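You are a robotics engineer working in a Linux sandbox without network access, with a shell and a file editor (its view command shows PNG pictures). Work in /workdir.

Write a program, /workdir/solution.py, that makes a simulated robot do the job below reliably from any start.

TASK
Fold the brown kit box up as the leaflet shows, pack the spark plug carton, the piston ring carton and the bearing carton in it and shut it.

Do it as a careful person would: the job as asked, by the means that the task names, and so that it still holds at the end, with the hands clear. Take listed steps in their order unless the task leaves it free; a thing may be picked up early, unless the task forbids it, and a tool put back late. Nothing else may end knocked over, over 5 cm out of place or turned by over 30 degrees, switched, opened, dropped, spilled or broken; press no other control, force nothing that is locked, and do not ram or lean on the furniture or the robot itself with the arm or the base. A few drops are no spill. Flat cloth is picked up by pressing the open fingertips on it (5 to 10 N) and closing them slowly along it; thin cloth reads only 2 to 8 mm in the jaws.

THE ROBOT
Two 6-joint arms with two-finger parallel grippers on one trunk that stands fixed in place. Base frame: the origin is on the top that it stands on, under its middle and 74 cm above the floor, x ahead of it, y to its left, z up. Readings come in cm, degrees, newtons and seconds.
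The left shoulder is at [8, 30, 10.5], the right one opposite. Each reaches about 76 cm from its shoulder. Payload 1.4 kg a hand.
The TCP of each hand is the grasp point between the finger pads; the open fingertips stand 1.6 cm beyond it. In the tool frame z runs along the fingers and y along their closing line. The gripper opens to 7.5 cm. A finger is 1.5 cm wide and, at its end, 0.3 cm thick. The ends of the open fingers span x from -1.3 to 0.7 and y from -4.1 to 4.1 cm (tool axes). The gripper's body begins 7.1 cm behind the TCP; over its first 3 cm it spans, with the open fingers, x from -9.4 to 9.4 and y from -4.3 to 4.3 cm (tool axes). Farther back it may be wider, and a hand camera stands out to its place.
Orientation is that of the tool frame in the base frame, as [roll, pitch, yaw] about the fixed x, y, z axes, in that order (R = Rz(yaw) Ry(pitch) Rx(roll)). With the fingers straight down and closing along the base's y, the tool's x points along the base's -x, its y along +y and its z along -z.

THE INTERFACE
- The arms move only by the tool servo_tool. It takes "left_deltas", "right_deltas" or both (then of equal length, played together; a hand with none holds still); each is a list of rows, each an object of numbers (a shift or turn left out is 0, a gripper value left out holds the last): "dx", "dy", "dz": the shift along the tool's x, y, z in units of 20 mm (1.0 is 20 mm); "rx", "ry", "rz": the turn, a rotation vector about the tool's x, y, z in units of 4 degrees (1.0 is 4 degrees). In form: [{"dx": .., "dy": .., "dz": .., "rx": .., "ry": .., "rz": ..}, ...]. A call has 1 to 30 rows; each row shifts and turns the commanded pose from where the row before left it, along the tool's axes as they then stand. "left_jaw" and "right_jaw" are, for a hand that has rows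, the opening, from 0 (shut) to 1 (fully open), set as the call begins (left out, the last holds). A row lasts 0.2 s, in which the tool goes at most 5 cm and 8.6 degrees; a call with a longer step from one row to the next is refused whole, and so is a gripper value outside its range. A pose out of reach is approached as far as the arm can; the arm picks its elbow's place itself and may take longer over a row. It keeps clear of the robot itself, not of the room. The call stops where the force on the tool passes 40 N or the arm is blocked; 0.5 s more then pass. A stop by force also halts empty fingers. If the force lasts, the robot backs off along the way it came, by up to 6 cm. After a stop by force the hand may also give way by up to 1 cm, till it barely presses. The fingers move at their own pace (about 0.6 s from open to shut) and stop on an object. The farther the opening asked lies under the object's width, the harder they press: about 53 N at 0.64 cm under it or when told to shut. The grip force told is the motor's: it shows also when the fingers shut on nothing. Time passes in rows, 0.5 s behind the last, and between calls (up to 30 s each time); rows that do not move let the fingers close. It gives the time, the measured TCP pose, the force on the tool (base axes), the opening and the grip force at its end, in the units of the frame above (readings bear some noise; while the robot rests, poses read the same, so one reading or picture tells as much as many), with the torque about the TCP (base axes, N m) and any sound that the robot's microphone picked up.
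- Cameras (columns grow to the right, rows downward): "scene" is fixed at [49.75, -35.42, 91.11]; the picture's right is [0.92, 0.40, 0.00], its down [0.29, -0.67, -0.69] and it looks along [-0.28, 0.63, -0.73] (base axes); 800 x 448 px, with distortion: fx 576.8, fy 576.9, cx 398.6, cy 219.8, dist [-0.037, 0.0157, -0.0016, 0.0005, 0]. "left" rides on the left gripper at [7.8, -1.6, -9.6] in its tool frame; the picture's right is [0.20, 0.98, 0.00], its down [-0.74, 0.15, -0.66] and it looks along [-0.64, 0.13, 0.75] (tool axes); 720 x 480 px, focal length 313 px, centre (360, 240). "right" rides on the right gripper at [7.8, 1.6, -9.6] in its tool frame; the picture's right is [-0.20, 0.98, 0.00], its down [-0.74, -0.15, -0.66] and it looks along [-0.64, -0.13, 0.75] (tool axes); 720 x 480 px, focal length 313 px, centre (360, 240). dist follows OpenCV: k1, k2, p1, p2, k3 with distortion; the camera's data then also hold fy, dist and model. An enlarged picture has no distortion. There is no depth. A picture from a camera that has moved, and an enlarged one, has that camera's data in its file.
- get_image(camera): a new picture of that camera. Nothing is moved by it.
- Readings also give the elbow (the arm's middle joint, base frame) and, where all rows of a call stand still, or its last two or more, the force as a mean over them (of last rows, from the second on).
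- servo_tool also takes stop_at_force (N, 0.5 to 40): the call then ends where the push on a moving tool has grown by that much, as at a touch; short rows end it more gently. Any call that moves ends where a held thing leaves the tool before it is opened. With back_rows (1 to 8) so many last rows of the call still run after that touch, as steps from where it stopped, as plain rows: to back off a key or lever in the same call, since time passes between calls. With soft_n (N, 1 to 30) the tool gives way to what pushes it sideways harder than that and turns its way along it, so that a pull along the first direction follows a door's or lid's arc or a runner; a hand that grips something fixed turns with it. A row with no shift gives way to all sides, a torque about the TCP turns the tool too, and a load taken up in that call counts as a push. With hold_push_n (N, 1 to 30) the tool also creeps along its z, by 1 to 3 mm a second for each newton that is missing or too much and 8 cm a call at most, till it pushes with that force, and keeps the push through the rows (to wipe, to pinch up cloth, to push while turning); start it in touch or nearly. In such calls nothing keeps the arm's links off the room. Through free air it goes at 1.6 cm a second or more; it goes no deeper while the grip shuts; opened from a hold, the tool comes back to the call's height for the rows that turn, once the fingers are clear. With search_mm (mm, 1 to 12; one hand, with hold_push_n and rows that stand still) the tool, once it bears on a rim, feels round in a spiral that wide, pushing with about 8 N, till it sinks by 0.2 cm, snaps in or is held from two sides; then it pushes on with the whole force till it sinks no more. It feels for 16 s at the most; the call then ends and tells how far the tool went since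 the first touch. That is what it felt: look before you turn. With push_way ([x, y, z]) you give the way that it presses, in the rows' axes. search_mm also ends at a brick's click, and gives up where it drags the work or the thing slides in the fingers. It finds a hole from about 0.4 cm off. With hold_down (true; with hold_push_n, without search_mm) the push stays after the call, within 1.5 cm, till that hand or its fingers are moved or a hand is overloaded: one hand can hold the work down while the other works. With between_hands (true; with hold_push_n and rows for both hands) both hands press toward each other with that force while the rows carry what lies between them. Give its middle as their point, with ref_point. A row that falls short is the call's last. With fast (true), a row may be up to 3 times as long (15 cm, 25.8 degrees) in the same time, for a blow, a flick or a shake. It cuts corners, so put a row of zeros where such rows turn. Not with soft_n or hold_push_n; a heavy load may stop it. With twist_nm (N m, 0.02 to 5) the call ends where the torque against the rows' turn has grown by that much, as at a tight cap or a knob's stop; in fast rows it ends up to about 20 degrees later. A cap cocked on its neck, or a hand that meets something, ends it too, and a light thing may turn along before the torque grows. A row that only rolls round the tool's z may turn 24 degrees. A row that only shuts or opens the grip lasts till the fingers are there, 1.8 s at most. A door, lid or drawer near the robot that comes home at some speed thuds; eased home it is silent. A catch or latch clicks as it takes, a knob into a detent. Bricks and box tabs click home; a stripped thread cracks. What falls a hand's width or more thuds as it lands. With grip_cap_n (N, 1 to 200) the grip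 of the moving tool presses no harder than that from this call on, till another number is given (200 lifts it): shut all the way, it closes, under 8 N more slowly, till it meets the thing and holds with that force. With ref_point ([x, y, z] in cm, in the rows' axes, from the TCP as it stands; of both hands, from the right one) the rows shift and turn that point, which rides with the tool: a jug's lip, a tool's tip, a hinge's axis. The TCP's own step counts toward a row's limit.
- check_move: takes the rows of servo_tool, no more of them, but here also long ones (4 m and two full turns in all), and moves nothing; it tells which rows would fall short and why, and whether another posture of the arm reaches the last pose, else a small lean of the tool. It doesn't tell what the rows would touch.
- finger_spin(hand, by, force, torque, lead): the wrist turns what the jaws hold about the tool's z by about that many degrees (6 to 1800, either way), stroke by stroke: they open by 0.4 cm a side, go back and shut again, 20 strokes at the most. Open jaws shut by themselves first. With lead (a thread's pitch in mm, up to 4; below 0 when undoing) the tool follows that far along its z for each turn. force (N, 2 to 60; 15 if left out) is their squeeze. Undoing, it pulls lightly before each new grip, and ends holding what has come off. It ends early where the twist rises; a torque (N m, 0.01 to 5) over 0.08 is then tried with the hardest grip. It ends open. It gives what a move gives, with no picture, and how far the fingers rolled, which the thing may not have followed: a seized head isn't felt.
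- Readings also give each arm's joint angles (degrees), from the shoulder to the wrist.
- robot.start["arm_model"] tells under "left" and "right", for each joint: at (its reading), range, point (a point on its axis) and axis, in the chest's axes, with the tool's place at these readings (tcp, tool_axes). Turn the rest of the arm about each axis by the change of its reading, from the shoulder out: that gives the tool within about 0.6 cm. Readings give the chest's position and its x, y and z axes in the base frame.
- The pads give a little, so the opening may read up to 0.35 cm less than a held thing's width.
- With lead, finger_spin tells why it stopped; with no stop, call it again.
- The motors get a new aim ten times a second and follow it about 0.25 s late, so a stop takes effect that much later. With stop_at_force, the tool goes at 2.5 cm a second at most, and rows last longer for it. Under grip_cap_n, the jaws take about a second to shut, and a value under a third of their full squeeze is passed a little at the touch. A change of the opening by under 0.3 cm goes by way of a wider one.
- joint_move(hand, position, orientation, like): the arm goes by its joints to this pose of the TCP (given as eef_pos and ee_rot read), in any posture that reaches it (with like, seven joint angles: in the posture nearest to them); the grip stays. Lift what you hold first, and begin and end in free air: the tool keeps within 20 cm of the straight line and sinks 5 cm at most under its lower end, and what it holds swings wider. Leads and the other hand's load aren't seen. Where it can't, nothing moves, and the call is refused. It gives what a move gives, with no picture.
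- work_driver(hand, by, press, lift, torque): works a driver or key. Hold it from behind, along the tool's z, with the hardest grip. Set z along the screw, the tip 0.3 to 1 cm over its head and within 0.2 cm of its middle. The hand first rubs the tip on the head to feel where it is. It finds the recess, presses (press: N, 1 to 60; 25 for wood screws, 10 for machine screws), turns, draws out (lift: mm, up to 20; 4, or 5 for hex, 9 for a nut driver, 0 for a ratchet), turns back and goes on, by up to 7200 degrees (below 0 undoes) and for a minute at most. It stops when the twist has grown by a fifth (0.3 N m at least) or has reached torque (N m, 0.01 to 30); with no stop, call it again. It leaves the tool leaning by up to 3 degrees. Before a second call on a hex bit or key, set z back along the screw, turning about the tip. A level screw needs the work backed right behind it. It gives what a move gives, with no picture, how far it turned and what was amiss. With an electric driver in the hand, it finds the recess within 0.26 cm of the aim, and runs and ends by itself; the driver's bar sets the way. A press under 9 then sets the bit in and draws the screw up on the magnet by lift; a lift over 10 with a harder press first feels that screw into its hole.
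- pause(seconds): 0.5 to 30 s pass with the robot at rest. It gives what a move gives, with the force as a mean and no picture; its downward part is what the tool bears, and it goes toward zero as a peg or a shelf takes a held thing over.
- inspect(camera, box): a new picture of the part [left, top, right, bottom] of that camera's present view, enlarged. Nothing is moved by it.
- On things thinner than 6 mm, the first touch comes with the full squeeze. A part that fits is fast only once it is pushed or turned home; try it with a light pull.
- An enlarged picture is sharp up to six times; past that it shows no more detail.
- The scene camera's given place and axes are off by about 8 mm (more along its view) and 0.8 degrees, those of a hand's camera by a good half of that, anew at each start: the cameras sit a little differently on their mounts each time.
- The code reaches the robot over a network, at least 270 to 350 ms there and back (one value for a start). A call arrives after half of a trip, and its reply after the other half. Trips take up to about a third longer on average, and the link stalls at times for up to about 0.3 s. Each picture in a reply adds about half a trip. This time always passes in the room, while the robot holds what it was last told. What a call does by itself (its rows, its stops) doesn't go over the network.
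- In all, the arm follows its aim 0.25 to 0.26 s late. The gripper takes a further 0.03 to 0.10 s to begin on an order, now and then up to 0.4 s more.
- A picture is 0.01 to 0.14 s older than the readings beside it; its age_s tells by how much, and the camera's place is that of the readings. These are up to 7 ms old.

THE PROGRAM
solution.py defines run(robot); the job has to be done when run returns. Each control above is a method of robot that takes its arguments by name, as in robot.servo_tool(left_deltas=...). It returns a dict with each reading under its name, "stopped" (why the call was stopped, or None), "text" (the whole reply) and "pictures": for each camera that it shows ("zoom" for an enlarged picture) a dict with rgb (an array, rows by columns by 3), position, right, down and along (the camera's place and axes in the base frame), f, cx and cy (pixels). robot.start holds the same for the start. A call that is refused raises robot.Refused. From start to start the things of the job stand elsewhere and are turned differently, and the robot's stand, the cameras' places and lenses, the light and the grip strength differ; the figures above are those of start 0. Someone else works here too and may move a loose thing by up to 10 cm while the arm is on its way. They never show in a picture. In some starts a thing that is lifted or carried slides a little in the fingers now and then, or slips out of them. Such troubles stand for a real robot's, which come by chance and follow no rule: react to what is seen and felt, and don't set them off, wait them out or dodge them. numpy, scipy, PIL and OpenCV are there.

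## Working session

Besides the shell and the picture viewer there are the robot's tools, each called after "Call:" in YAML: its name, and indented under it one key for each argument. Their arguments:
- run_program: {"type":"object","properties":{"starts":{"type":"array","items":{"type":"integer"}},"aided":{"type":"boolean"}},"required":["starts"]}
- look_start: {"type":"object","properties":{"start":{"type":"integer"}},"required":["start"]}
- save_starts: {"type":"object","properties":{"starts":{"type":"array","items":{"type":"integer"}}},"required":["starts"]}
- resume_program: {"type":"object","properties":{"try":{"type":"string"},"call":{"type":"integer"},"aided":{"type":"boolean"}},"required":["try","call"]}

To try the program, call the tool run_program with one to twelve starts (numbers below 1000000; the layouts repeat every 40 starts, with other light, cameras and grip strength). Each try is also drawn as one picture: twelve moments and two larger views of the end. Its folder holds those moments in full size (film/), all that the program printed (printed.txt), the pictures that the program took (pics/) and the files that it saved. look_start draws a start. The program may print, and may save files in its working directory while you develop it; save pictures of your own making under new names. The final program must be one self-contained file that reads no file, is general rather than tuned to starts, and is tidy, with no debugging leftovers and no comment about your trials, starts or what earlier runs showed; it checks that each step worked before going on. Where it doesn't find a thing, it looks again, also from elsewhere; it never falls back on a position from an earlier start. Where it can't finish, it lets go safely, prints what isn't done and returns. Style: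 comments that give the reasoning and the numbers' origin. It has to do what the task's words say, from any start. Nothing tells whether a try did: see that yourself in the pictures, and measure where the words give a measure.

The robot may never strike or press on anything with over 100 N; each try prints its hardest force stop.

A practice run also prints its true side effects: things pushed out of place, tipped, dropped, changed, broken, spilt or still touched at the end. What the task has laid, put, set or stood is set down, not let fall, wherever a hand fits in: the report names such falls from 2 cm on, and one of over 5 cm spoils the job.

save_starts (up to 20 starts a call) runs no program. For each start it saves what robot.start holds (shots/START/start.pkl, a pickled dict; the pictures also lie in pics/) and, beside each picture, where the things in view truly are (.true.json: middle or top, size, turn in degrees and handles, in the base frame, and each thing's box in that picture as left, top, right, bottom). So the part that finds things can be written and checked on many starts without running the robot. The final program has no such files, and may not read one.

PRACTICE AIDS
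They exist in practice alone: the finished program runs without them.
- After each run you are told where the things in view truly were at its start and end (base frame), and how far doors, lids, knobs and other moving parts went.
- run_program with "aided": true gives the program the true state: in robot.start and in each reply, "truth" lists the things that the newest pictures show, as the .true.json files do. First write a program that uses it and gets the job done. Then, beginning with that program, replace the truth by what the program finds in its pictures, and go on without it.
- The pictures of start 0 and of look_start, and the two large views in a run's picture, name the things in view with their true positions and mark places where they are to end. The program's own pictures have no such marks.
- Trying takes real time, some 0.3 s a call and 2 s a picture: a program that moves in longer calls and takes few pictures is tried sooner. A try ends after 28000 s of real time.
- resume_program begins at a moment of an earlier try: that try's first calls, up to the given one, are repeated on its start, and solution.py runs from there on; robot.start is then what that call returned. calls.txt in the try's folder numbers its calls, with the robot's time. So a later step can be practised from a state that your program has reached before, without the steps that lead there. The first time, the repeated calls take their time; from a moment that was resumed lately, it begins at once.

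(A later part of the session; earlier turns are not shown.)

```bash
cd /workdir && cat src/a_arm.py src/b_box.py src/c_rig.py
```

```text
"""Folds the brown kit box up, packs the three cartons and shuts the lid.

Lengths are in cm, angles in degrees, forces in N. A pose is a 4 x 4 matrix.
"""
import itertools
import re
from collections import namedtuple

import cv2
import numpy as np
from scipy import ndimage
from scipy.optimize import least_squares
from scipy.spatial.transform import Rotation

# ---------------------------------------------------------------- geometry

X, Y, Z = np.eye(3)


def vec(*values):
    return np.array(values, float)


def rot(axis, angle):
    return Rotation.from_rotvec(np.radians(angle) * np.asarray(axis, float)).as_matrix()


def pose(axes=np.eye(3), place=(0, 0, 0)):
    T = np.eye(4)
    T[:3, :3], T[:3, 3] = axes, place
    return T


def planar(x, y, yaw):
    return pose(rot(Z, yaw), (x, y, 0))


def shifted(T, by):
    return pose(T[:3, :3], T[:3, 3] + by)


def apply(T, points):
    return np.asarray(points, float) @ T[:3, :3].T + T[:3, 3]


def wrap(angle, period=360):
    return (angle + period / 2) % period - period / 2


def turn_vector(A, B):
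    """The turn from pose A to pose B, about A's axes."""
    return Rotation.from_matrix(A[:3, :3].T @ B[:3, :3]).as_rotvec(degrees=True)


def between(A, B, share):
    return pose(A[:3, :3] @ rot(turn_vector(A, B), share), A[:3, 3] + share * (B[:3, 3] - A[:3, 3]))


def sin(angle):
    return np.sin(np.radians(angle))


def cos(angle):
    return np.cos(np.radians(angle))


def atan2(y, x):
    return np.degrees(np.arctan2(y, x))


# ---------------------------------------------------------------- the arms

HANDS = ("left", "right")
SIDE = {"left": 1, "right": -1}
OTHER = {"left": "right", "right": "left"}
TIP = 1.6  # from the TCP to the fingertips
OPEN = 7.5
# The work keeps to this side of x = 44: farther out the bench ends, or the leaflet leans back.
FAR_LIMIT = 44

# Link lengths and joint ranges as robot.start["arm_model"] gives them. Both arms
# are written with the left arm's signs; the third of the seven readings never moves.
UPPER_ARM, FOREARM, FOREARM_KINK, WRIST, HAND_Z, HAND_X = 26.4, 25.23, 13.76, 7.4, 16.6, 4.4
JOINT_MIN = vec(-148, -88, 2, -88, 2, -118)
JOINT_MAX = vec(173, 118, 175, 88, 178, 118)
# N m per radian: the ratio of the torque readings to the joints' distance from their aim.
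STIFFNESS = vec(80, 80, 80, 10, 10, 10)
# How far friction keeps each joint behind its aim in free air.
FRICTION_LAG = vec(0.2, 0.6, 0.4, 0.4, 0.4, 0.25)


def arm_root(hand):
    return vec(6, 30 * SIDE[hand], 10.5)


def joints(T, hand):
    """Joint angles for a TCP pose, or for many. Out of reach, the elbow comes out straight."""
    T = np.asarray(T)
    wrist = T[..., :3, :] @ vec(-HAND_X, 0, -HAND_Z, 1) - arm_root(hand)
    heading = atan2(wrist[..., 1], wrist[..., 0])
    # The parts of the tool's three axes that point away from the root, across that and up.
    ahead, aside, up = np.moveaxis(T[..., :3, :3], (-2, -1), (0, 1))
    out, across = cos(heading) * ahead + sin(heading) * aside, cos(heading) * aside - sin(heading) * ahead
    pitch = atan2(out[2], -up[2])
    swing = atan2(across[2], np.hypot(out[2], up[2]))
    unrolled = -cos(pitch) * out - sin(pitch) * up
    roll = atan2(unrolled[1], unrolled[0])
    far, high = np.hypot(wrist[..., 0], wrist[..., 1]) - 2 - WRIST * sin(pitch), wrist[..., 2] + WRIST * cos(pitch)
    bend = (far ** 2 + high ** 2 - UPPER_ARM ** 2 - FOREARM ** 2) / (2 * UPPER_ARM * FOREARM)
    bend = np.degrees(np.arccos(np.clip(bend, -1, 1)))
    shoulder = atan2(far, high) - atan2(FOREARM * sin(bend), UPPER_ARM + FOREARM * cos(bend))
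    elbow, side = bend + FOREARM_KINK, SIDE[hand]
    return np.stack([-side * heading, shoulder, elbow, 180 - pitch - shoulder - elbow, 90 + side * swing, side * roll], -1)


def link_frames(q, hand):
    """Frames (n, 7, 3, 4) of the root and the six links; mirror images for the right arm."""
    q = np.atleast_2d(q)[:, :, None]
    out, across = cos(q[:, 0]) * X - sin(q[:, 0]) * Y, sin(q[:, 0]) * X + cos(q[:, 0]) * Y

    def tilted(angle):
        return sin(angle) * out + cos(angle) * Z

    upper, fore, last = np.cumsum(q[:, 1:4], 1).transpose(1, 0, 2)
    root = arm_root("left") + 0 * out
    shoulder = root + 2 * out
    elbow = shoulder + UPPER_ARM * tilted(upper)
    knuckle = elbow + FOREARM * tilted(fore - FOREARM_KINK)
    wrist = knuckle + WRIST * tilted(last)
    z = sin(q[:, 4]) * tilted(last) - cos(q[:, 4]) * across
    unrolled = tilted(last + 90)
    x = cos(q[:, 5]) * unrolled - sin(q[:, 5]) * np.cross(z, unrolled)
    links = [(X + 0 * out, Z + 0 * out, root), (out, Z + 0 * out, root),
             (tilted(upper + 90), tilted(upper), shoulder), (tilted(fore + 90), tilted(fore), elbow),
             (unrolled, tilted(last), knuckle), (unrolled, z, wrist), (x, z, wrist + HAND_Z * z + HAND_X * x)]
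    frames = np.stack([np.stack([a, np.cross(c, a), c, p], 2) for a, c, p in links], 1)
    frames[:, :, 1] *= SIDE[hand]
    return frames


def tool_pose(q, hand):
    frame = link_frames(q, hand)[0, 6]
    return pose(frame[:, :3] * (1, SIDE[hand], 1), frame[:, 3])


def give(q, hand, force, point):
    """How far the aim must lie beyond the postures q for the soft joints to push with force at a point of the tool."""
    point = np.c_[np.atleast_2d(point) * (1, SIDE[hand], 1), np.ones(len(q))]
    places = [np.einsum("nij,nj->ni", link_frames(q + nudge, hand)[:, 6], point) for nudge in (0, *0.01 * np.eye(6))]
    torques = np.stack([((place - places[0]) / 100 / np.radians(0.01) * force).sum(1) for place in places[1:]], 1)
    return np.degrees(torques / STIFFNESS)


# Balls (link, x, y, z, radius) that wrap an arm, its hand and camera, and the pole between the arms.
BALLS = np.array(
    [(0, 0, 0, -7, 6), (1, 1, 0, -1, 5.5)]
    + [(2, 0, 0, z, 4) for z in (0, 5, 10, 15, 20)] + [(2, 0, y, 26.4, 4) for y in (-1.5, 1.5)]
    + [(3, -3, 0, 2, 4)] + [(3, -6, 0, z, 3.2) for z in (6, 10, 14, 18)]
    + [(3, -6, y, 24.5, 3.2) for y in (-1.3, 1.3)]
    + [(4, 0, 0, 2, 3.2), (4, -4, 0, 3.5, 3), (4, -7, 0, 7.4, 3.2), (4, -4, 0, 7.4, 3.2)]
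    + [(5, 0, 0, 0, 3.3), (5, 0, 0, 3, 3.2), (6, -4.4, 0, -11, 3.4)]
    + [(6, x, y, -8.6, 2.3) for x in (-7.5, -4, -0.5) for y in (-2.3, 2.3)]
    + [(6, 8.5, -2, -11, 2.6), (6, 4, -1, -12, 1.5)]
    + [(6, -2.5, y, -5.5, 2.2) for y in (-4, 4)] + [(6, 0, 0, 0, 1)]
    + [(0, -6, -30, z - 10.5, 4.5 if z < 9 else 2.5) for z in range(0, 50, 4)], float)
BALL_LINK, BALL_RADIUS = BALLS[:, 0].astype(int), BALLS[:, 4]
OWN_PAIRS = np.nonzero((BALL_LINK[:, None] >= 5) & (BALL_LINK <= 2) | (BALL_LINK[:, None] >= 2) & (BALLS[:, 2] < -20))


def ball_centres(q, hand):
    return np.einsum("nkij,kj->nki", link_frames(q, hand)[:, BALL_LINK], np.c_[BALLS[:, 1:4], np.ones(len(BALLS))])


def own_room(q, hand):
    """For each posture the least room, in cm, to the joints' stops (4 degrees count 1), to full stretch,
    to the robot itself and to what stands round the work."""
    q = np.atleast_2d(q)
    bend = q[:, 2] - FOREARM_KINK
    slack = UPPER_ARM + FOREARM - np.hypot(UPPER_ARM + FOREARM * cos(bend), FOREARM * sin(bend))
    room = np.minimum(np.minimum(q - JOINT_MIN, JOINT_MAX - q).min(1) / 4, slack)
    fit = room > 0
    centres, (i, j) = ball_centres(q[fit], hand), OWN_PAIRS
    own = np.linalg.norm(centres[:, i] - centres[:, j], axis=2) - BALL_RADIUS[i] - BALL_RADIUS[j]
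    beyond = FAR_LIMIT + 3.5 + 0.6 * centres[..., 2] - centres[..., 0] - BALL_RADIUS
    room[fit] = np.minimum(room[fit], np.c_[own, beyond].min(1))
    return room


def arms_gap(q):
    """The gap between the two arms; q gives each one posture, or one for every moment."""
    moving = BALL_LINK > 1
    left, right = (ball_centres(q[hand], hand)[:, moving] for hand in HANDS)
    radius = BALL_RADIUS[moving]
    return (np.linalg.norm(left[:, :, None] - right[:, None], axis=3) - radius[:, None] - radius).min((1, 2))


# ---------------------------------------------------------------- the blank

# Measured on rectified pictures of the flat blank. Its frame stands under the middle of
# the floor, with y from the front wall to the lid. The creases lie in the card's mid-plane.
CARD = 0.3
HALF_WIDTH, HALF_DEPTH, WALL = 9.15, 6.9, 5.31


def both_halves(half):
    return half + [(-x, y) for x, y in reversed(half)]


def blank_panels():
    """name: (parent, middle of the crease, heading from the crease into the panel, outline)."""
    panels = {
        "floor": (None, (0, 0), 0, both_halves([(9.15, -6.9), (9.15, 6.9)])),
        "front wall": ("floor", (0, -6.9), -90, both_halves([(9.25, -12.21), (9.25, -6.9)])),
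        "wall top": ("front wall", (0, -12.21), -90, both_halves([(8.85, -12.88), (8.85, -12.21)])),
        "inner wall": ("wall top", (0, -12.88), -90, both_halves([(8.55, -17.95), (8.82, -12.88)])),
        "back wall": ("floor", (0, 6.9), 90, both_halves([(9.15, 6.9), (9.15, 12.22)])),
        "lid": ("back wall", (0, 12.22), 90, both_halves([(8.68, 12.22), (8.68, 25.02)])),
        "lid flap": ("lid", (0, 25.02), 90, both_halves([(8.2, 25.02), (7.05, 29.5)])),
    }
    wall = vec((9.15, -6.57), (14.46, -6.57), (14.46, 6.57), (9.15, 6.57))
    ear = vec((9.4, 6.57), (14.3, 6.57), (14.3, 10.55), (13.25, 12.55), (9.4, 12.55))
    wing = vec((8.7, 12.9), (10.3, 13.7), (11.7, 15.2), (13.2, 17.8), (13.2, 22.55), (8.7, 24.3))
    for side, s in (("left", -1), ("right", 1)):
        panels[f"{side} side"] = ("floor", (9.15 * s, 0), 90 - 90 * s, (wall * (s, 1))[::s])
        panels[f"{side} lid wing"] = ("lid", (8.68 * s, 20.2), 90 - 90 * s, (wing * (s, 1))[::s])
        for end, e in (("front", -1), ("back", 1)):
            panels[f"{side} {end} ear"] = (f"{side} side", (11.85 * s, 6.57 * e), 90 * e, (ear * (s, e))[::s * e])
    return panels


PANELS = blank_panels()
FOLDS = list(PANELS)[1:]
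# A crease's frame: x into the unfolded panel, y along the crease, z to the inside of the box.
CREASES = {name: pose(rot(Z, heading), (*middle, CARD / 2)) for name, (_, middle, heading, _) in PANELS.items()}
WIDTHS = {name: max((outline - vec(*middle)) @ vec(cos(heading), sin(heading)))
          for name, (_, middle, heading, outline) in PANELS.items()}


class Box:
    """Where the box stands (x, y, heading) and how far each crease is folded."""

    def __init__(self, place, angles=None):
        self.place = vec(*place)
        self.angles = {**dict.fromkeys(FOLDS, 0.0), **(angles or {})}
        self.frame = planar(*place)

    def crease(self, name):
        return self.panel(PANELS[name][0]) @ CREASES[name]

    def panel(self, name):
        """Takes the points of the flat blank to where this panel is now."""
        if name == "floor":
            return self.frame
        return self.crease(name) @ pose(rot(-Y, self.angles[name])) @ np.linalg.inv(CREASES[name])

    def at(self, place):
        return Box(place, self.angles)

    def folded(self, angles):
        return Box(self.place, {**self.angles, **angles})

    def curl(self):
        return self.angles["wall top"] + self.angles["inner wall"]

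    def corners(self, names=PANELS):
        return np.vstack([apply(self.panel(name), np.insert(PANELS[name][3], 2, CARD / 2, 1)) for name in names])


# ---------------------------------------------------------------- moving


class Trouble(Exception):
    """A move that did not go as planned; the step may be tried again."""


def wrist_terms(T, hand):
    """Bearing, distance and height of the fingertips from the arm's root; the wrist's pitch, swing and roll."""
    q, tip = joints(T, hand), apply(T, TIP * Z) - arm_root(hand) * (1, 1, 0)
    return vec(-SIDE[hand] * atan2(tip[1], tip[0]), np.hypot(*tip[:2]), tip[2], 180 - q[1:4].sum(), q[4], q[5])


def from_wrist_terms(terms, hand):
    """The pose for wrist_terms. High up the wrist cannot point down, so the fingers tip outward as needed."""
    bearing, distance, height, pitch, swing, roll = terms
    for pitch in pitch + np.arange(0, 90, 2):
        frames = link_frames(vec(0, 0, 90, 90 - pitch, swing, roll), "left")[0]
        aside = (frames[6] @ vec(0, 0, TIP, 1) - frames[5, :, 3])[1]
        heading = bearing + np.degrees(np.arcsin(np.clip(aside / distance, -1, 1)))
        axes = tool_pose(vec(heading, 0, 90, 90 - pitch, swing, roll), hand)[:3, :3]
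        tip = arm_root(hand) * (1, 1, 0) + vec(distance * cos(bearing), -SIDE[hand] * distance * sin(bearing), height)
        T = pose(axes, tip - TIP * axes[:, 2])
        if joints(T, hand)[3] < JOINT_MAX[3] - 6:
            break
    return T


class Arms:
    """Moves the hands through true poses: it allows for the joints' zero errors and their friction."""

    def __init__(self, robot):
        self.robot, self.reply = robot, robot.start
        self.zero_error = {hand: np.zeros(6) for hand in HANDS}
        self.aim = {hand: self.read_joints(hand) for hand in HANDS}
        self.sent = {hand: tool_pose(self.aim[hand], hand) for hand in HANDS}
        self.lead = {hand: np.zeros(6) for hand in HANDS}
        self.heard = ""

    def read_joints(self, hand):
        axes = Rotation.from_euler("xyz", self.reply[hand + "_ee_rot"], degrees=True).as_matrix()
        return joints(pose(axes, self.reply[hand + "_eef_pos"]), hand)

    def posture(self, hand):
        return self.read_joints(hand) + self.zero_error[hand]

    def pose(self, hand):
        return tool_pose(self.posture(hand), hand)

    def aimed(self, hand):
        return tool_pose(self.aim[hand] + self.zero_error[hand], hand)

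    def opening(self, hand):
        return self.reply[hand + "_opening"]

    def force(self, hand):
        return vec(*self.reply.get(hand + "_mean force", self.reply[hand + "_contact_force"]))

    def move(self, ways, jaws=None, grip=None, step=3.0, turn=7.0, still=0):
        """Plays lists of poses for one hand or both; jaws gives openings in cm, set as the move begins."""
        jaws = jaws or {}
        ways = {hand: [self.aimed(hand), *ways.get(hand, [])] for hand in {**ways, **jaws}}
        legs = max(2, *map(len, ways.values()))
        ways = {hand: way + way[-1:] * (legs - len(way)) for hand, way in ways.items()}
        path = []
        for leg in range(legs - 1):
            ends = {hand: way[leg:leg + 2] for hand, way in ways.items()}
            rows = max(max(np.linalg.norm((B - A)[:3, 3]) / step, np.linalg.norm(turn_vector(A, B)) / turn)
                       for A, B in ends.values())
            for share in np.linspace(0, 1, int(rows) + 2)[1:]:
                path.append({hand: between(A, B, share) for hand, (A, B) in ends.items()})
        path += path[-1:] * still
        orders = {hand + "_jaw": float(np.clip(width / OPEN, 0, 1)) for hand, width in jaws.items()}
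        if grip:
            orders["grip_cap_n"] = grip
        while path:
            rows = {hand + "_deltas": [self.row(hand, poses[hand]) for poses in path[:30]] for hand in ways}
            self.reply = self.robot.servo_tool(**rows, **orders)
            self.heard += self.reply["text"]
            stopped = self.reply["stopped"] or "out of reach" in self.reply["text"] and "a pose was out of reach"
            path = path[self.carry_on(stopped, ways) if stopped else 30:]

    def carry_on(self, stopped, moving):
        """Any stop lets both hands go slack where they are. Card that folds in the jaws can pass for a thing
        that left them; then the resting hand takes up its load again and the move goes on. Gives the rows done."""
        resting = {hand: [self.aimed(hand)] for hand in HANDS if hand not in moving}
        for hand in HANDS:
            self.aim[hand], self.lead[hand] = self.read_joints(hand), np.zeros(6)
            self.sent[hand] = tool_pose(self.aim[hand], hand)
        if "left the tool" not in stopped:
            raise Trouble(stopped)
        if resting:
            self.move(resting)
        row = re.search(r"row (\d+)", stopped)
        return int(row[1]) - 1 if row else 30

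    def row(self, hand, T):
        """The next row toward T. Each joint's aim leads by its friction lag, the way it last went."""
        q = joints(T, hand) - self.zero_error[hand]
        change = np.clip(2 * (q - self.aim[hand]), -FRICTION_LAG, FRICTION_LAG)
        self.lead[hand] = np.clip(self.lead[hand] + change, -FRICTION_LAG, FRICTION_LAG)
        self.aim[hand], last = q, self.sent[hand]
        goal = tool_pose(q + self.lead[hand], hand)
        shift, turn = last[:3, :3].T @ (goal - last)[:3, 3], turn_vector(last, goal)
        # A row may go 5 cm and 8.6 degrees; what is over is made up in the next.
        shift, turn = shift / max(1, np.linalg.norm(shift) / 4.9), turn / max(1, np.linalg.norm(turn) / 8.5)
        self.sent[hand] = last @ pose(rot(turn, 1), shift)
        return dict(zip(("dx", "dy", "dz", "rx", "ry", "rz"), map(float, (*shift / 2, *turn / 4))))

    def route(self, hand, goal, height):
        """A way to goal with the fingertips at this height, clear of the robot and the other arm."""
        start, end = wrist_terms(self.aimed(hand), hand), wrist_terms(goal, hand)
        other = self.posture(OTHER[hand])
        best = (-np.inf, None)
        for outward, aside in ((0, 0), (4, 0), (-4, 0), (0, 15), (8, 0), (5, 15), (-5, 15), (0, 30), (12, 0), (6, 30)):
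            count = 2 + int(max(abs(end - start) * (1, 2, 0, 1, 1, 1)) + 4 * abs(outward) + 2 * aside) // 18
            way = []
            for share in np.linspace(0, 1, count):
                terms = start + share * (end - start) + sin(180 * share) * vec(-aside, outward, 0, 0, 0, 0)
                terms[2] = max(terms[2], height)
                way.append(from_wrist_terms(terms, hand))
            q = np.array([joints(T, hand) for T in way])
            room = min(*own_room(q, hand), *arms_gap({hand: q, OTHER[hand]: other}))
            if room > best[0] + 0.2:
                best = (room, way)
            if room > 1.4:
                break
        return best[1] + [goal]

    def travel(self, hand, goal, height=8.5, jaw=None):
        self.move({hand: self.route(hand, goal, height)}, {} if jaw is None else {hand: jaw}, step=4.5, turn=8)
```

```bash
cd /workdir && cat src/e_fold.py src/f_job.py
```

```text
# ---------------------------------------------------------------- hand movements at the box

DOWN = np.diag([-1.0, 1, -1])
Aim = namedtuple("Aim", "pose force point")
Step = namedtuple("Step", "hand aims jaw grip step still", defaults=(None, None, 2.0, 0))


class Hold:
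    """A hand in a frame: fingers down, closing along its x, the camera toward one end of its y (flip),
    tipped toward -y by tilt. A lean is toward +x."""

    def __init__(self, frame, flip, tilt=0):
        self.frame, self.flip, self.tilt = frame, flip, tilt

    def at(self, x, y, z, lean=0, finger=0, push=(0, 0, 0)):
        """Puts the point of the tips' line that lies finger cm from its middle at (x, y, z)."""
        axes = rot(Y, lean) @ rot(X, self.tilt) @ rot(Z, -90 * self.flip) @ DOWN
        # The tips are 1.2 cm wide, and a tipped hand leads with a corner.
        point = vec(-0.6 * self.flip * np.sign(self.tilt), finger * self.flip, TIP)
        return Aim(self.frame @ pose(axes, vec(x, y, z) - axes @ point), self.frame[:3, :3] @ push, point)

    def along(self, angle, radius, y=0, **rest):
        """The fingers along a panel that is folded by angle, their tips radius from its crease."""
        return self.at(radius * cos(angle), y, radius * sin(angle), 90 - angle, **rest)


def postures(aims, frames, hand):
    """Joint aims (frames, aims, 6) for aims that are given in each of these frames."""
    poses, forces, points = map(np.array, zip(*aims))
    frames = np.array(frames)
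    q = joints(frames[:, None] @ poses, hand)
    loaded = forces.any(1)
    if loaded.any():
        forces = np.einsum("fij,aj->fai", frames[:, :3, :3], forces[loaded])
        q[:, loaded] += give(q[:, loaded].reshape(-1, 6), hand, forces.reshape(-1, 3),
                             np.tile(points[loaded], (len(frames), 1))).reshape(len(frames), -1, 6)
    return q


def script_room(script, frames):
    """The least room that the arms have in a list of steps, for each frame it could be played in."""
    frames, room, held = np.array(frames), np.full(len(frames), 9.0), {}
    for hand, aims, *_ in script:
        fit = room > 0
        if not aims or not fit.any():
            continue
        aims = aims[:-1:3] + aims[-1:]
        q = {hand: postures(aims, frames[fit], hand).reshape(-1, 6)}
        gaps = own_room(q[hand], hand)
        if OTHER[hand] in held:
            q[OTHER[hand]] = postures(held[OTHER[hand]], frames[fit], OTHER[hand])[:, 0].repeat(len(aims), 0)
            gaps = np.minimum(gaps, arms_gap(q))
        room[fit], held[hand] = np.minimum(room[fit], gaps.reshape(fit.sum(), -1).min(1)), aims[-1:]
    return room


def pinch_up(box, name, hand, flip, tilt, y=0):
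    hold, press = Hold(box.crease(name), flip, tilt), 28
    x = -1.5
    width = WIDTHS[name] * cos(box.angles[name]) - x - 0.2

    def pressed(opening):
        return hold.at(x, y, 0.05, 3, -opening / 2, -press * Z)._replace(point=vec(0, -0.2 * opening * flip, TIP))

    return [Step(hand, [hold.at(x, y, 3.5, 3, -OPEN / 2)], jaw=OPEN),
            Step(hand, [hold.at(x, y, 0.2, 3, -OPEN / 2), pressed(OPEN)], step=1, still=1),
            Step(hand, [pressed(width)], jaw=0, grip=15, still=6),
            Step(hand, [hold.at(x, y, 0.05, -lean, -width / 2, -press * Z) for lean in range(0, 41, 8)], step=1),
            Step(hand, [hold.at(x, y, 0.2, -30, -OPEN / 2)], jaw=OPEN, still=1),
            Step(hand, [hold.at(x, y, 4, -15, -OPEN / 2)])]


def scoop(box, name, hand, flip, tilt, y=0, lean=36):
    hold, opening = Hold(CREASES[name], flip, tilt), 3.0
    edge, _, high = apply(np.linalg.inv(CREASES[name]) @ box.panel(name) @ CREASES[name], WIDTHS[name] * X)
    depth = min(2.8, high / cos(lean))
    x, z = edge - depth * sin(lean) - 0.5, high - depth * cos(lean) - 0.1
    return [Step(hand, [hold.at(edge + 1.2, y, 4, lean, opening / 2)], jaw=opening),
            Step(hand, [hold.at(edge + 1.2, y, z, lean, opening / 2), hold.at(x, y, z, lean, opening / 2)], step=1.5),
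            Step(hand, [hold.at(x - 0.5, y, z + 0.5, lean)], jaw=0, grip=35, step=0.4, still=3)]


def crease_over(box, name, hand, flip, tilt, y=0, top=155):
    hold, angle, width = Hold(box.crease(name), flip, tilt), box.angles[name], WIDTHS[name]
    taking = (scoop if angle < 45 else grip_wall)(box, name, hand, flip, tilt, y)
    return taking + [
        Step(hand, [hold.along(a, 2.3, y, push=vec(1, 0, min(0, 80 - a) / 12))
                    for a in np.linspace(max(54, angle), top, 10)], still=24),
        Step(hand, [hold.along(a, 2.5, y) for a in np.linspace(top, 108, 5)]),
        Step(hand, [hold.along(96, 3, y)], jaw=4, still=1),
        Step(hand, [hold.along(90, width + 2.5, y)])]


def pin_down(hand, flip, y, tilt, press=20):
    hold = Hold(np.eye(4), flip, tilt)
    return [Step(hand, [hold.at(0, y, 8)], jaw=0.5),
            Step(hand, [hold.at(0, y, 0.4), hold.at(0, y, 0.1, push=-press * Z)], step=1.5)]


def wipe_ear(box, name, hand, flip, tilt, top=143):
    s, e = np.sign(PANELS[name][1])
    side = box.angles[PANELS[name][0]]
    hold, radius, opening = Hold(np.eye(4), flip, -e * tilt), 4.2, 4.5

    def at(angle, z=1.5, force=0):
        x = HALF_WIDTH - radius * sin(angle) + (0.3 + 3 * cos(side)) * max(cos(angle), 0)
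        return hold.at(s * x, e * (6.9 + radius * cos(angle)), z + radius * cos(side) * max(sin(angle), 0), s * 8 * np.clip((100 - angle) / 50, 0, 1),
                       s * opening / 2, force * vec(-s * cos(angle), -e * sin(angle), 0))

    start = min(box.angles[name], 60) - 24
    return [Step(hand, [at(start, 7.5)], jaw=opening),
            Step(hand, [at(start)] + [at(a, force=1 + a / 80) for a in np.linspace(start + 20, top, 10)], step=1.5, still=16),
            Step(hand, [at(110), at(80), at(65), at(65, 7.5)])]


def grip_wall(box, name, hand, flip, tilt=0, y=0):
    hold, angle = Hold(box.crease(name), flip, tilt), box.angles[name]
    return [Step(hand, [hold.along(angle, WIDTHS[name] + 2.5, y)], jaw=3.5),
            Step(hand, [hold.along(angle + 3, 2.3, y)]),
            Step(hand, [], jaw=0, grip=45, still=3)]


def set_wall(box, name, angle, hand, flip, tilt):
    start, hold = grip_wall(box, name, hand, flip, tilt), Hold(box.crease(name), flip, tilt)
    return start + [Step(hand, [hold.along(angle, 2.3, push=-3 * Z)], still=2),
                    Step(hand, [hold.along(angle, 2.3)], jaw=3.5, still=1), Step(hand, [hold.along(angle, 8)])]


def let_go(gripping):
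    return [Step(gripping[0].hand, [], jaw=3.0, still=1), gripping[0]._replace(jaw=None)]


def moved(aim, by, force=None):
    return Aim(by @ aim.pose, by[:3, :3] @ aim.force if force is None else force, aim.point)


def carry(box, name, hand, flip, tilt, frames):
    """Slides the box through these frames by a wall that stands."""
    start = grip_wall(box, name, hand, flip, tilt)
    return ([step._replace(aims=[moved(aim, frames[0]) for aim in step.aims]) for step in start]
            + [Step(hand, [moved(start[1].aims[0], frame) for frame in frames], step=3, still=1)]
            + [step._replace(aims=[moved(aim, frames[-1]) for aim in step.aims]) for step in let_go(start)])


def drag(spot, hand, flip, tilt, frames):
    """Slides a flat thing through these frames under the open fingertips, which stand along its y.
    They hold on it with a friction of about 1, and it on the bench with about 0.4."""
    hold, press = Hold(pose(rot(Z, 90), spot), flip, tilt), 14
    ways = np.gradient([apply(frame, spot) for frame in frames], axis=0)
    ways /= np.hypot(np.linalg.norm(ways, axis=1), 0.3)[:, None]
    down = hold.at(0, 0, -0.2, push=-press * Z)
    return [Step(hand, [moved(hold.at(0, 0, 4), frames[0])], jaw=OPEN),
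            Step(hand, [moved(hold.at(0, 0, 0.2), frames[0]), moved(down, frames[0])]
                 + [moved(down, frame, press * (0.45 * way - Z)) for frame, way in zip(frames, ways)], still=2),
            Step(hand, [moved(aim, frames[-1]) for aim in (down, hold.at(0, 0, 0), hold.at(0, 0, 4))])]


def lift_pin(pin):
    return [Step(pin[0].hand, [pin[1].aims[0], pin[0].aims[0]], step=3)]


def on_inner_wall(wall, curl, along, off=0):
    """A point of the inner wall in the frame of the front wall's crease; curl is the sum of the two upper creases."""
    parts = ((WALL, wall), (WIDTHS["wall top"], wall + curl / 4), (along, wall + curl), (off, wall + curl - 90))
    return sum(length * vec(cos(angle), 0, sin(angle)) for length, angle in parts)


def lead_front(box, hand, flip, tilt):
    hold, wall, curl = Hold(CREASES["front wall"], flip, tilt), P.get('lw', 55), P.get('lc', 45)

    def at(wall, curl, along=2.9):
        return hold.at(*on_inner_wall(wall, curl, along), 90 - wall - curl)

    return scoop(box, "inner wall", hand, flip, tilt) + [
        Step(hand, [at(*angles) for angles in np.linspace((5, 50), (wall, curl), 6)], still=8),
        Step(hand, [at(0.75 * wall, 0.75 * curl), at(0.5 * wall, 0.5 * curl)]),
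        Step(hand, [], jaw=3, still=1),
        Step(hand, [at(0.5 * wall, 0.5 * curl, 7.5)])]


def roll(box, hand, flip, tilt=0):
    hold, wall, curl = Hold(CREASES["front wall"], flip, tilt), box.angles["front wall"], box.curl()
    w, steep, deep = P.get('w', 4.8), P.get('steep', 40), P.get('d', 1.9)

    def on(wall, curl, opening, along=P.get('s', 3.0), off=0, extra=0 * Z):
        push = (1 + curl / 50) * (off == 0) * vec(-sin(wall + curl), 0, cos(wall + curl))
        lean = np.clip(120 - (wall + curl) / 2, 0, 52)
        return hold.at(*on_inner_wall(wall, curl, along, off + 0.2), lean, -opening / 2, push + extra)

    opening = (P.get('o', 1) + deep * sin(steep)) / cos(steep)
    def over(push):
        return hold.at(-0.7 - deep * sin(steep), 0, WALL + 0.5 - deep * cos(steep), steep, -opening / 2, push)

    clamp = Step(hand, [hold.at(-0.4, 0, 2.6, -3, push=vec(-4, 0, -5))], jaw=0, grip=40, step=1, still=2)
    return [Step(hand, [on(wall, curl, 0, 7.5, 1.2)], jaw=0),
            Step(hand, [on(wall, curl, 0, off=1.6), on(max(wall, 38), max(curl, 15), 0), on(max(wall, 52), max(curl, 40), 0)]),
            Step(hand, [on(max(wall, 54), max(curl, 42), w)], jaw=w, step=0.8),
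            Step(hand, [on(62, max(curl, 55), w), on(72, max(curl, 80), w), on(82, 100, w), on(88, 120, w, extra=-4 * X)], step=1.5),
            Step(hand, [on(90, 145, 3.2, extra=-8 * X - 2 * Z)], jaw=3.2, grip=40, step=1),
            clamp] + P.get('n', 2) * [
            Step(hand, [over(-6 * X)], jaw=opening),
            Step(hand, [over(vec(-P.get('h', 8), 0, -P.get('v', 28)))], step=1, still=8),
            Step(hand, [over(-6 * X - 3 * Z), hold.at(-1, 0, 2.8, 15, push=-5 * X)]), clamp] + [
            Step(hand, [hold.at(-0.3, 0, 2.6)], jaw=3, still=2),
            Step(hand, [hold.at(-0.3, 0, 8.5)])]


# ---------------------------------------------------------------- the job

FLIPS = (1, -1)
POSTS = vec((0, 0), (6, 30), (6, -30))  # the pole and the arms' feet; only flat card passes under them
TRAY_HALF = vec(6.5, 12.5)
PLACES = vec(*itertools.product(range(16, 33, 2), range(-40, 41, 3), range(-180, 180, 10)))


def frames_of(places):
    x, y, yaw = np.transpose(places)
    return np.array([[cos(yaw), -sin(yaw), 0 * x, x], [sin(yaw), cos(yaw), 0 * x, y],
                     [0 * x, 0 * x, 1 + 0 * x, 0 * x], [0 * x, 0 * x, 0 * x, 1 + 0 * x]]).transpose(2, 0, 1)


def choices(*lists):
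    return itertools.product(*lists)


class Job:
    def __init__(self, arms, eyes):
        self.arms, self.eyes = arms, eyes
        self.box, self.tray = None, None

    def look(self, *names):
        self.box, self.tray = self.eyes.look(names)

    def park(self, hand):
        goal = from_wrist_terms(vec(-10, 28, 15, 10, 90, 0), hand)
        if abs(joints(goal, hand) - self.arms.posture(hand)).max() > 5:
            self.arms.travel(hand, goal)

    def play(self, script, frame=np.eye(4)):
        arms, waiting = self.arms, set(HANDS)
        aims = [postures(step.aims, [frame], step.hand)[0] if step.aims else [] for step in script]
        first = script[0].hand
        own = np.vstack([q for step, q in zip(script, aims) if step.hand == first and step.aims])
        if arms_gap({first: own, OTHER[first]: arms.posture(OTHER[first])}).min() < 5:
            self.park(OTHER[first])
        for step, q in zip(script, aims):
            hand, poses = step.hand, [tool_pose(each, step.hand) for each in q]
            if hand in waiting:
                waiting.remove(hand)
                arms.travel(hand, poses[0], jaw=step.jaw)
            else:
                arms.move({hand: poses}, {} if step.jaw is None else {hand: step.jaw}, step.grip, step.step,
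                          still=step.still)
            self.eyes.note(step)

    def roomiest(self, scripts, frame=np.eye(4)):
        """The first of the scripts that has ample room, else the one with the most."""
        rooms = np.minimum([script_room(script, [frame])[0] for script in scripts], 2.5)
        return scripts[int(np.argmax(rooms))], rooms.max()

    def clear_at(self, box, places):
        """Whether the box would lie clear of the tray, the robot and the leaflet at each place."""
        corners = box.at((0, 0, 0)).corners()
        corners = np.vstack([corners, (corners + corners * (-1, 1, 1)) / 2])
        points = np.einsum("fij,nj->fni", frames_of(places), np.insert(corners, 3, 1, 1))
        on_tray = (abs(points @ np.linalg.inv(planar(*self.tray)).T)[..., :2] < TRAY_HALF + 1).all(2)
        at_post = (np.linalg.norm(points[:, :, None, :2] - POSTS, axis=3).min(2) < 7) & (corners[:, 2] > 0.7)
        return ~(on_tray | at_post | (points[..., 0] > FAR_LIMIT) | (points[..., 0] < -8)).any(1)

    def way_to(self, goal):
        """Places that lead the box to goal, drawn in where it would swing out; and how many are not clear."""
        start, change, ways = self.box.place, goal - self.box.place, []
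        corners = self.box.at((0, 0, 0)).corners()
        for turn in (wrap(change[2]), wrap(change[2]) - np.copysign(360, wrap(change[2]))):
            share = np.linspace(0, 1, 3 + int(np.hypot(*change[:2]) / 4 + abs(turn) / 10))[:, None]
            way = start + share * (*change[:2], turn)
            reach = frames_of(way)[:, 0, :3] @ corners.T
            way[1:, 0] = np.clip(way[:, 0], -7.9 - reach.min(1), FAR_LIMIT - 0.1 - reach.max(1))[1:]
            ways.append((np.sum(~self.clear_at(self.box, way)[2:]), way))
        return min(ways, key=lambda pair: pair[0])

    def move_box(self, goal):
        for attempt in range(6):
            miss = goal - self.box.place
            if attempt and np.hypot(*miss[:2]) < 1.5 and abs(wrap(miss[2])) < 4:
                return
            frames, box = frames_of(self.way_to(goal)[1]), self.box.at((0, 0, 0))
            walls = [name for name in ("left side", "right side") if box.angles[name] > 60]
            spots = [(x * s, y, CARD) for x, y in ((11.8, 7.2), (11.8, -7.2), (10.4, 19.3)) for s in (1, -1)]
            # One hold may not last the whole way; then the next takes over.
            for count in range(len(frames), 1, -1):
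                ways = list(choices(HANDS, FLIPS, (0, 20, -20), [frames[:count]]))
                script, room = self.roomiest(
                    [carry(box, name, *way) for way in ways for name in walls]
                    or [drag(spot, *way) for way in ways for spot in spots])
                if room > 1.5:
                    break
            self.play(script)
            self.look()

    def work(self, scripts, after=None):
        """Plays the best of scripts(box), after moving the box to where the arms have room for it."""
        for attempt in range(4):
            box = self.box.at((0, 0, 0))
            options, result = scripts(box), box.folded(after or {})
            script, room = self.roomiest(options, self.box.frame)
            if room > (1.5, 0.5)[attempt > 0] and (attempt or self.clear_at(result, [self.box.place])[0]):
                return self.play(script, self.box.frame)
            places = PLACES[self.clear_at(box, PLACES) & self.clear_at(result, PLACES)]
            rooms = np.max([script_room(script, frames_of(places)) for script in options], 0)
            change = places - self.box.place
            worth = np.minimum(rooms, 3.5) - np.hypot(*change.T[:2]) / 40 - abs(wrap(change[:, 2])) / 120
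            goal = min(places[np.argsort(-worth)[:12]], key=lambda place: self.way_to(place)[0])
            print('goal', goal, rooms[(places == goal).all(1)], 'here', round(room, 1))
            self.move_box(goal)
        raise Trouble("no room for the arms")

    def raise_side(self, name):
        ways = [(hand, flip, tilt, y) for tilt, y, hand, flip in choices((0, -20, 20), (0, -3, 3), HANDS, FLIPS)]
        for attempt in range(5):
            if self.box.angles[name] > 86:
                return
            if self.box.angles[name] < 12:
                self.work(lambda box: [pinch_up(box, name, h, f, t / 2, y) for h, f, t, y in ways], {name: 85})
            else:
                self.work(lambda box: [crease_over(box, name, *way) for way in ways], {name: 85})
            self.look(name)
        raise Trouble("side")

    def fold_ear(self, name):
        e = np.sign(PANELS[name][1][1])
        for attempt in range(3):
            if self.box.angles[name] > 70:
                return
            if attempt == 2:
                raise Trouble(name)

            def scripts(box):
                return [pin + wipe_ear(box, name, hand, e, tilt) + lift_pin(pin)
                        for tilt, hand, flip in choices((42,), HANDS, FLIPS)
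                        for pin in [pin_down(OTHER[hand], flip, -14 * e, 20 * e)]]
            self.work(scripts)
            self.look(name)
```

```bash
cd /workdir && cat x/roll3.py x/lid.py x/lib.py src/dev.py; cat mk
```

```text
def setup():
    r=Sim((26,-8,P.get('yaw',5)),(30,60,0),err=P.get('err',0),seed=P.get('seed',0),mu=P.get('mu',.8),kc=P.get('kc',.02));sd,ear=P.get('sd',90),P.get('ear',89)
    r.fold({'side':(sd,sd-4),'ear':(ear,ear-4),'front wall':(6,2),'wall top':(5,2),'inner wall':(20,16)});return r
def lead_front(box, hand, flip, tilt,y):
    hold, wall, curl = Hold(CREASES["front wall"], flip, tilt), P.get('lw', 75), P.get('lc', 25)
    def at(wall, curl, along=2.9,force=0):
        return hold.at(*on_inner_wall(wall, curl, along)+y*Y, 90 - wall - curl,push=force*vec(-1,0,-.3))
    return scoop(box, "inner wall", hand, flip, tilt,y) + [
        Step(hand, [at(*angles,force=5) for angles in np.linspace((5, 50), (wall, curl), 7)], still=12),
        Step(hand, [at(0.75 * wall, curl,force=3), at(0.5 * wall, curl)]),
        Step(hand, [], jaw=3.5, still=1)]
def crease_top(box,hand,flip,tilt,y):
    hold=Hold(CREASES['front wall'],flip,tilt);r=WALL-P.get('p',-.05);a=box.angles['front wall'];low=P.get('low',8);top=P.get('top',138)
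    def at(wall,t,push=(0,0,0),finger=0,r=r): return hold.at(r*cos(wall),y,r*sin(wall),90-t,finger,push)
    return [Step(hand,[at(a,a+10)],step=1,still=1),
        Step(hand,[],jaw=0,grip=200,step=.7,still=3)],[
        Step(hand,[at(w,t,push=-(t-35)/12*Z) for w,t in np.linspace((a,a+10),(low,top),8)[1:]],still=18),
        Step(hand,[at(15,95)])],[
        Step(hand,[at(P.get('again',50),P.get('again',50)+65)],still=4),
        Step(hand,[at(30,100)]),
        Step(hand,[],jaw=3,still=1),
        Step(hand,[hold.at(2.5,y,9.5,-15)])]
def roll(box, hand, flip, tilt=0):
    hold, wall = Hold(CREASES["front wall"], flip, tilt), box.angles["front wall"]
    r=P.get('r',3.6);L=P.get('L',56);h=P.get('h',7)
    def at(wall,lean=L,opening=OPEN,force=0,r=r,down=0):
        return hold.at(r*cos(wall)+.2*sin(wall),0,r*sin(wall)-.2*cos(wall),lean,opening/2,force*vec(-sin(wall),0,cos(wall))-down*Z)
    return [Step(hand,[hold.at(9,0,9,20,OPEN/2),hold.at(11,0,5,L,OPEN/2)],jaw=OPEN),
        Step(hand,[hold.at(8,0,1.5,L,OPEN/2),hold.at(5,0,.6,L,OPEN/2),hold.at(3.4,0,.6,L,OPEN/2)]),
        Step(hand,[at(w,force=w/90*h,down=2) for w in (30,45,60,75,90)],step=1.5),
        Step(hand,[at(90,38,5,h,down=2)],jaw=5,grip=40,step=1),
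        Step(hand,[at(90,20,3.4,h,down=2)],jaw=3.4,step=1),
        Step(hand,[at(90,5,3.4,h,r-.5,down=3),at(90,0,3.4,h,P.get('deep',1.0),down=6)],step=1),
        Step(hand,[at(90,0,1,h/2,1.0,down=P.get('dn',0))],jaw=0,grip=200,step=1,still=3),
        Step(hand, [hold.at(-0.3, 0, 2.6)], jaw=3, still=2),
        Step(hand, [hold.at(-0.3, 0, 8.5)])]
def front(b,f):
    t=P.get('t',10);y=P.get('y',-2);pin=pin_down('left',f,P.get('py',3),-35,P.get('pf',22));A,B,C=crease_top(b.folded({'front wall':36}),'right',-1,t,y)
    away=[Step('left',[pin[1].aims[0],moved(pin[0].aims[0],planar(0,3,0)),moved(pin[0].aims[0],planar(0,13,0))],step=3)]
    back=[Step('left',[moved(pin[0].aims[0],planar(0,3,0))],step=3),pin[1]]
    return pin+lead_front(b,'right',-1,t,y)+A+away+B+back+C+roll(b,'right',-1,t)
def exp(s,a):
    j=job(s,a);j.eyes.verbose=1;j.eyes.view=dict(az=-4,el=10,at=(0,-9,5),dist=38,c=1);b=j.box.at((0,0,0))
    best=[9,0];n0=j.eyes.note;log=[]
    def note(st):
        n0(st);b=s.box().at((0,0,0));d=np.linalg.norm(apply(b.panel('inner wall'),(0,-18.25,.15))-(0,-6.23,.09));log.append('%.0f,%.0f,%.0f'%tuple(b.angles[n] for n in('front wall','wall top','inner wall')))
        if d<best[0]: best[:]=d,b.angles['wall top']
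    j.eyes.note=note
    sc,room=j.roomiest([front(b,f) for f in FLIPS],j.box.frame);print(room);j.play(sc,j.box.frame)
    b=s.see();print('RES',log[18],'ok' if 'click' in a.heard else '%.2f/%.0f'%tuple(best))
    if s.local: del s.r.frames[:12]
def setup():
    r=Sim(P.get('at',(24,-8,10)),(30,60,0),err=P.get('err',0),seed=P.get('seed',0),mu=P.get('mu',.8),kc=P.get('kc',.02))
    r.fold({'side':(90,86),'front ear':(90,85),'back ear':(92,88),'front wall':(90,46),'wall top':(88,56),'inner wall':(92,56),'wing':(91,86),'flap':(62,58)});r.m.body('base').mass+=.15;return r
def on_lid(wall,lid,along,flap=0,beyond=0,off=0):
    parts=((WALL,wall),(along,wall+lid),(beyond,wall+lid+flap),(off,wall+lid+flap-90))
    return sum(length*vec(cos(angle),0,sin(angle)) for length,angle in parts)
LID=12.8
def hold_front(hand,flip,tilt,y=0):
    hold=Hold(CREASES['front wall'],flip,tilt)
    return [Step(hand,[hold.at(-.33,y,8.5)],jaw=3.5),Step(hand,[hold.at(-.33,y,2.8)]),Step(hand,[],jaw=0,grip=45,still=3),Step(hand,[hold.at(-.33,y,2.8,push=-15*Z)])]
def lead_lid(box,hand,flip,tilt,y=0):
    hold=Hold(CREASES['back wall'],flip,tilt);f=box.angles['lid flap'];top=P.get('b',72)
    def at(wall,flap,beyond=2.3,force=0): return hold.at(*on_lid(wall,wall/12,LID,flap,beyond)+y*Y,90-wall*13/12-flap,push=force*vec(-sin(wall),0,cos(wall)))
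    return grip_wall(box,'lid flap',hand,flip,tilt,y)+[Step(hand,[at(w,g,force=1.5) for w,g in np.linspace((0,f),(top,46),8)[1:]],still=12),
        Step(hand,[at(.75*top,52),at(.5*top,58)]),Step(hand,[],jaw=3.5,still=1),Step(hand,[at(.5*top,58,6.5)])]
def shut(box,hand,flip,tilt,flip2,tilt2):
    hold=Hold(CREASES['back wall'],flip,tilt);front=Hold(CREASES['back wall'],flip2,tilt2);other=OTHER[hand]
    b,l,f=(box.angles[n] for n in('back wall','lid','lid flap'));s=6.3;rho=P.get('rho',2.6)
    def at(wall,lid,opening=OPEN,along=s,off=.2,force=3,lean=None):
        t=wall+lid
        return hold.at(*on_lid(wall,lid,along,off=off),np.clip(112-t,43,70) if lean is None else lean,-opening/2,force*vec(-sin(t),0,cos(t)))
    def tuck(lid,flap,off=.2,force=7):
        return front.at(*on_lid(89,lid,LID,flap,rho,off),-52,push=force*vec(.95,0,-.3))
    return [Step(other,[front.at(-16.5,0,5,-52)],jaw=0),Step(other,[front.at(-14.3,0,2,-52)]),
        Step(hand,[at(b,l,0,16,2.5,0)],jaw=0),
        Step(hand,[at(b,l,0,off=2,force=0)]+[at(w,l,0,force=2) for w in np.linspace(b,80,5)]),
        Step(hand,[at(88,15)],jaw=OPEN,step=1),
        Step(hand,[at(91,25),at(91,35),at(91,45),at(91,56)],step=1,still=1),
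        Step(other,[front.at(-18,0,7,-52),front.at(-17.5,0,12.5,-52),tuck(55,f,1.2,0)]),
        Step(other,[tuck(56,f+5,force=3),tuck(61,88),tuck(65,108)],step=1,still=1),
        Step(other,[tuck(73,104)],step=.7),
        Step(hand,[at(90,70,lean=32),at(90,78,lean=28,force=8)],step=1),
        Step(other,[front.at(-16.5,0,9,-52)]),
        Step(hand,[at(90,90,lean=15,force=16)],step=1,still=4),
        Step(hand,[at(90,90,lean=15,off=5,force=0)])]
def exp(s,a):
    j=job(s,a);j.eyes.verbose=1;j.eyes.view=dict(az=-14,el=15,at=(0,4,8),dist=60,c=1)
    T=(0,20,-20,35,-35)
    j.work(lambda b:[h+lead_lid(b,'left',f2,t2)+let_go(h) for f,t,f2,t2 in choices(FLIPS,T[:3],FLIPS,T) for h in[hold_front('right',f,t)]]);j.look()
    j.work(lambda b:[shut(b,'left',*w) for w in choices(FLIPS,T[:3],FLIPS,T[:3])]);s.pause(seconds=2);j.look()
    print('RES',*['%.0f'%j.box.angles[n] for n in('back wall','lid','lid flap','left lid wing')])
    if s.local: del s.r.frames[:7]
P=globals().get('P',{})
class TrueEyes:
    verbose=0;view={}
    def __init__(e,s): e.s=s
    def look(e,names):
        s=e.s;seen=set()
        for c in('scene',getattr(e,'h','left'),OTHER[getattr(e,'h','left')]):
            s.see(c);seen|=set(s.now)
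            if seen>={'brown kit box',*names}: break
        s.now={k:s.truth[k] for k in seen};s.say('look');t=s.truth.get('spares tray',dict(centre=(28,48),yaw=18));return s.box(),(*t['centre'][:2],t['yaw'])
    def note(e,step):
        e.h=step.hand
        if e.verbose: e.s.say('  step',step.hand,**e.view)
def job(s,a):
    j=Job(a,TrueEyes(s));j.look(*FOLDS);return j
def split(sc,n=2):
    return [st._replace(aims=st.aims[i:i+n],still=st.still*(i+n>=len(st.aims))) for st in sc for i in range(0,max(1,len(st.aims)),n)]
def unload(s,a,h,up=9):
    v=a.pose(h)[:3,:3].T@Z*up/6/2
    a.reply=s.servo_tool(**{h+'_deltas':[dict(dx=v[0],dy=v[1],dz=v[2])]*6});a.aim[h]=a.read_joints(h);a.sent[h]=shifted(tool_pose(a.aim[h],h),.3*Z)
def setw(j,n,v=94): j.work(lambda b:[set_wall(b,n,v,*w) for w in choices(HANDS,FLIPS,(0,20,-20,35,-35))]);j.look(n)
def rewipe(j,name,top):
    e=np.sign(PANELS[name][1][1])
    j.work(lambda box:[pin+wipe_ear(box,name,hand,e,42,top)+lift_pin(pin) for hand,flip in choices(HANDS,FLIPS) for pin in [pin_down(OTHER[hand],flip,-14*e,20*e)]]);j.look(name)


# ---- development only
import pickle, builtins
from PIL import Image
np.set_printoptions(precision=2, suppress=True, linewidth=200)
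_out = []
def print(*a):
    if not _out: _out.append(open('out.txt', 'w'))
    builtins.print(*a, file=_out[0], flush=True)
DQ15 = {'left': vec(-2.7, 1, .4, .3, -4.2, -4), 'right': vec(-.9, .1, .2, .6, -.2, -3)}
short = lambda n: ''.join(w[0] for w in n.split()) if n != 'lid' else n
class Spy:
    def __init__(s, robot):
        s.r, s.start, s.Refused, s.truth, s.log, s.local = robot, robot.start, robot.Refused, {}, [], type(robot).__name__ == 'Sim'
        s.note('start', robot.start, {})
    def note(s, name, r, k):
        if 'left_eef_pos' in r: s.last = r
        s.now = {t['name'].replace('brown kit box ', ''): t for t in r.get('truth', [])}; s.truth.update(s.now)
        s.log.append(dict(name=name, read={k: v for k, v in s.last.items() if k not in ('pictures', 'truth', 'text')}, truth=s.now, pics=r['pictures'], args=k))
        extra = [l for l in r['text'].split('\n') if l and not l.startswith(('clock', 'left_', 'right_', 'chest', 'left joints', 'right joints', 'stops so'))]
        if extra and name == 'servo_tool': print('  !', len(s.log) - 1, [e[:200] for e in extra])
        return r
    def __getattr__(s, name): return lambda **k: s.note(name, getattr(s.r, name)(**k), k)
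    def box(s):
        b = s.truth['brown kit box']; return Box((*b['centre'][:2], b['yaw']), {n: s.truth[n]['now'] for n in FOLDS if n in s.truth})
    def say(s, tag, *hs, **view):
        a = s.arms; Bi = np.linalg.inv(s.box().frame); b = s.now.get('brown kit box', {}); f = lambda v: str(np.round(v, 1).tolist()).replace(' ', '')
        print(len(s.log) - 1, tag, *[f"{h[0]} c{f(apply(Bi @ a.aimed(h), TIP * Z))} r{f(apply(Bi @ a.pose(h), TIP * Z))} F{f(Bi[:3, :3] @ a.force(h))} o{a.opening(h)}" for h in hs], '|', f(b.get('centre', 0)), b.get('yaw'), b.get('tilt') or '',
              ' '.join(f"{short(k)}={t['now']:.0f}" for k, t in s.now.items() if abs(t.get('now', 0)) > 1.5), s.r.contacts() if s.local and view.pop('c', 0) else '')
        if s.local and view: s.r.snap(tag, **view)
    def zoom(s, P, rad, name=None):
        if s.local: return
        c = s.__dict__.get('sc') or s.start['pictures'].get('scene') or s.get_image(camera='scene')['pictures']['scene']; s.sc = c
        d = np.asarray(P) - c['position']; z = d @ c['along']; u = d @ c['right'] / z * c['f'] + c['cx']; v = d @ c['down'] / z * c['f'] + c['cy']; k = rad / z * c['f']
        r = s.inspect(camera='scene', box=[int(max(0, u - k)), int(max(0, v - k)), int(min(800, u + k)), int(min(448, v + k))])
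        if name: Image.fromarray(r['pictures']['zoom']['rgb']).save(name + '.png')
    def see(s, *cams):
        for c in cams or ['scene']: s.get_image(camera=c)
        return s.box()
def run(robot):
    s = Spy(robot); s.arms = a = Arms(s)
    if not s.local: a.zero_error = DQ15
    try: exp(s, a)
    except Trouble as e: print('TROUBLE', e)
    finally:
        print('clock', s.last['clock'])
        if not s.local: pickle.dump(s.log, open('log.pkl', 'wb'))
def best_hold(frame, keys, hands=HANDS, tilts=(0, -10, 10, -20, 20)):
    c = [Hold(h, frame, f, t) for h in hands for f in (1, -1) for t in tilts]
    r = [min(3, k.room(keys(k))) - abs(k.tilt) / 30 for k in c]; k = c[int(np.argmax(r))]
    print('hold', k.hand, k.flip, k.tilt, round(k.room(keys(k)), 1)); return k
def park(a, h): a.travel(h, from_wrist_terms(vec(-10, 30, 16, 10, 90, 0), h))
#!/bin/bash
# mk exp.py [out]: experiment build
cd /workdir; cat src/[a-f]_*.py src/dev.py x/lib.py $1 > ${2:-solution.py}
```

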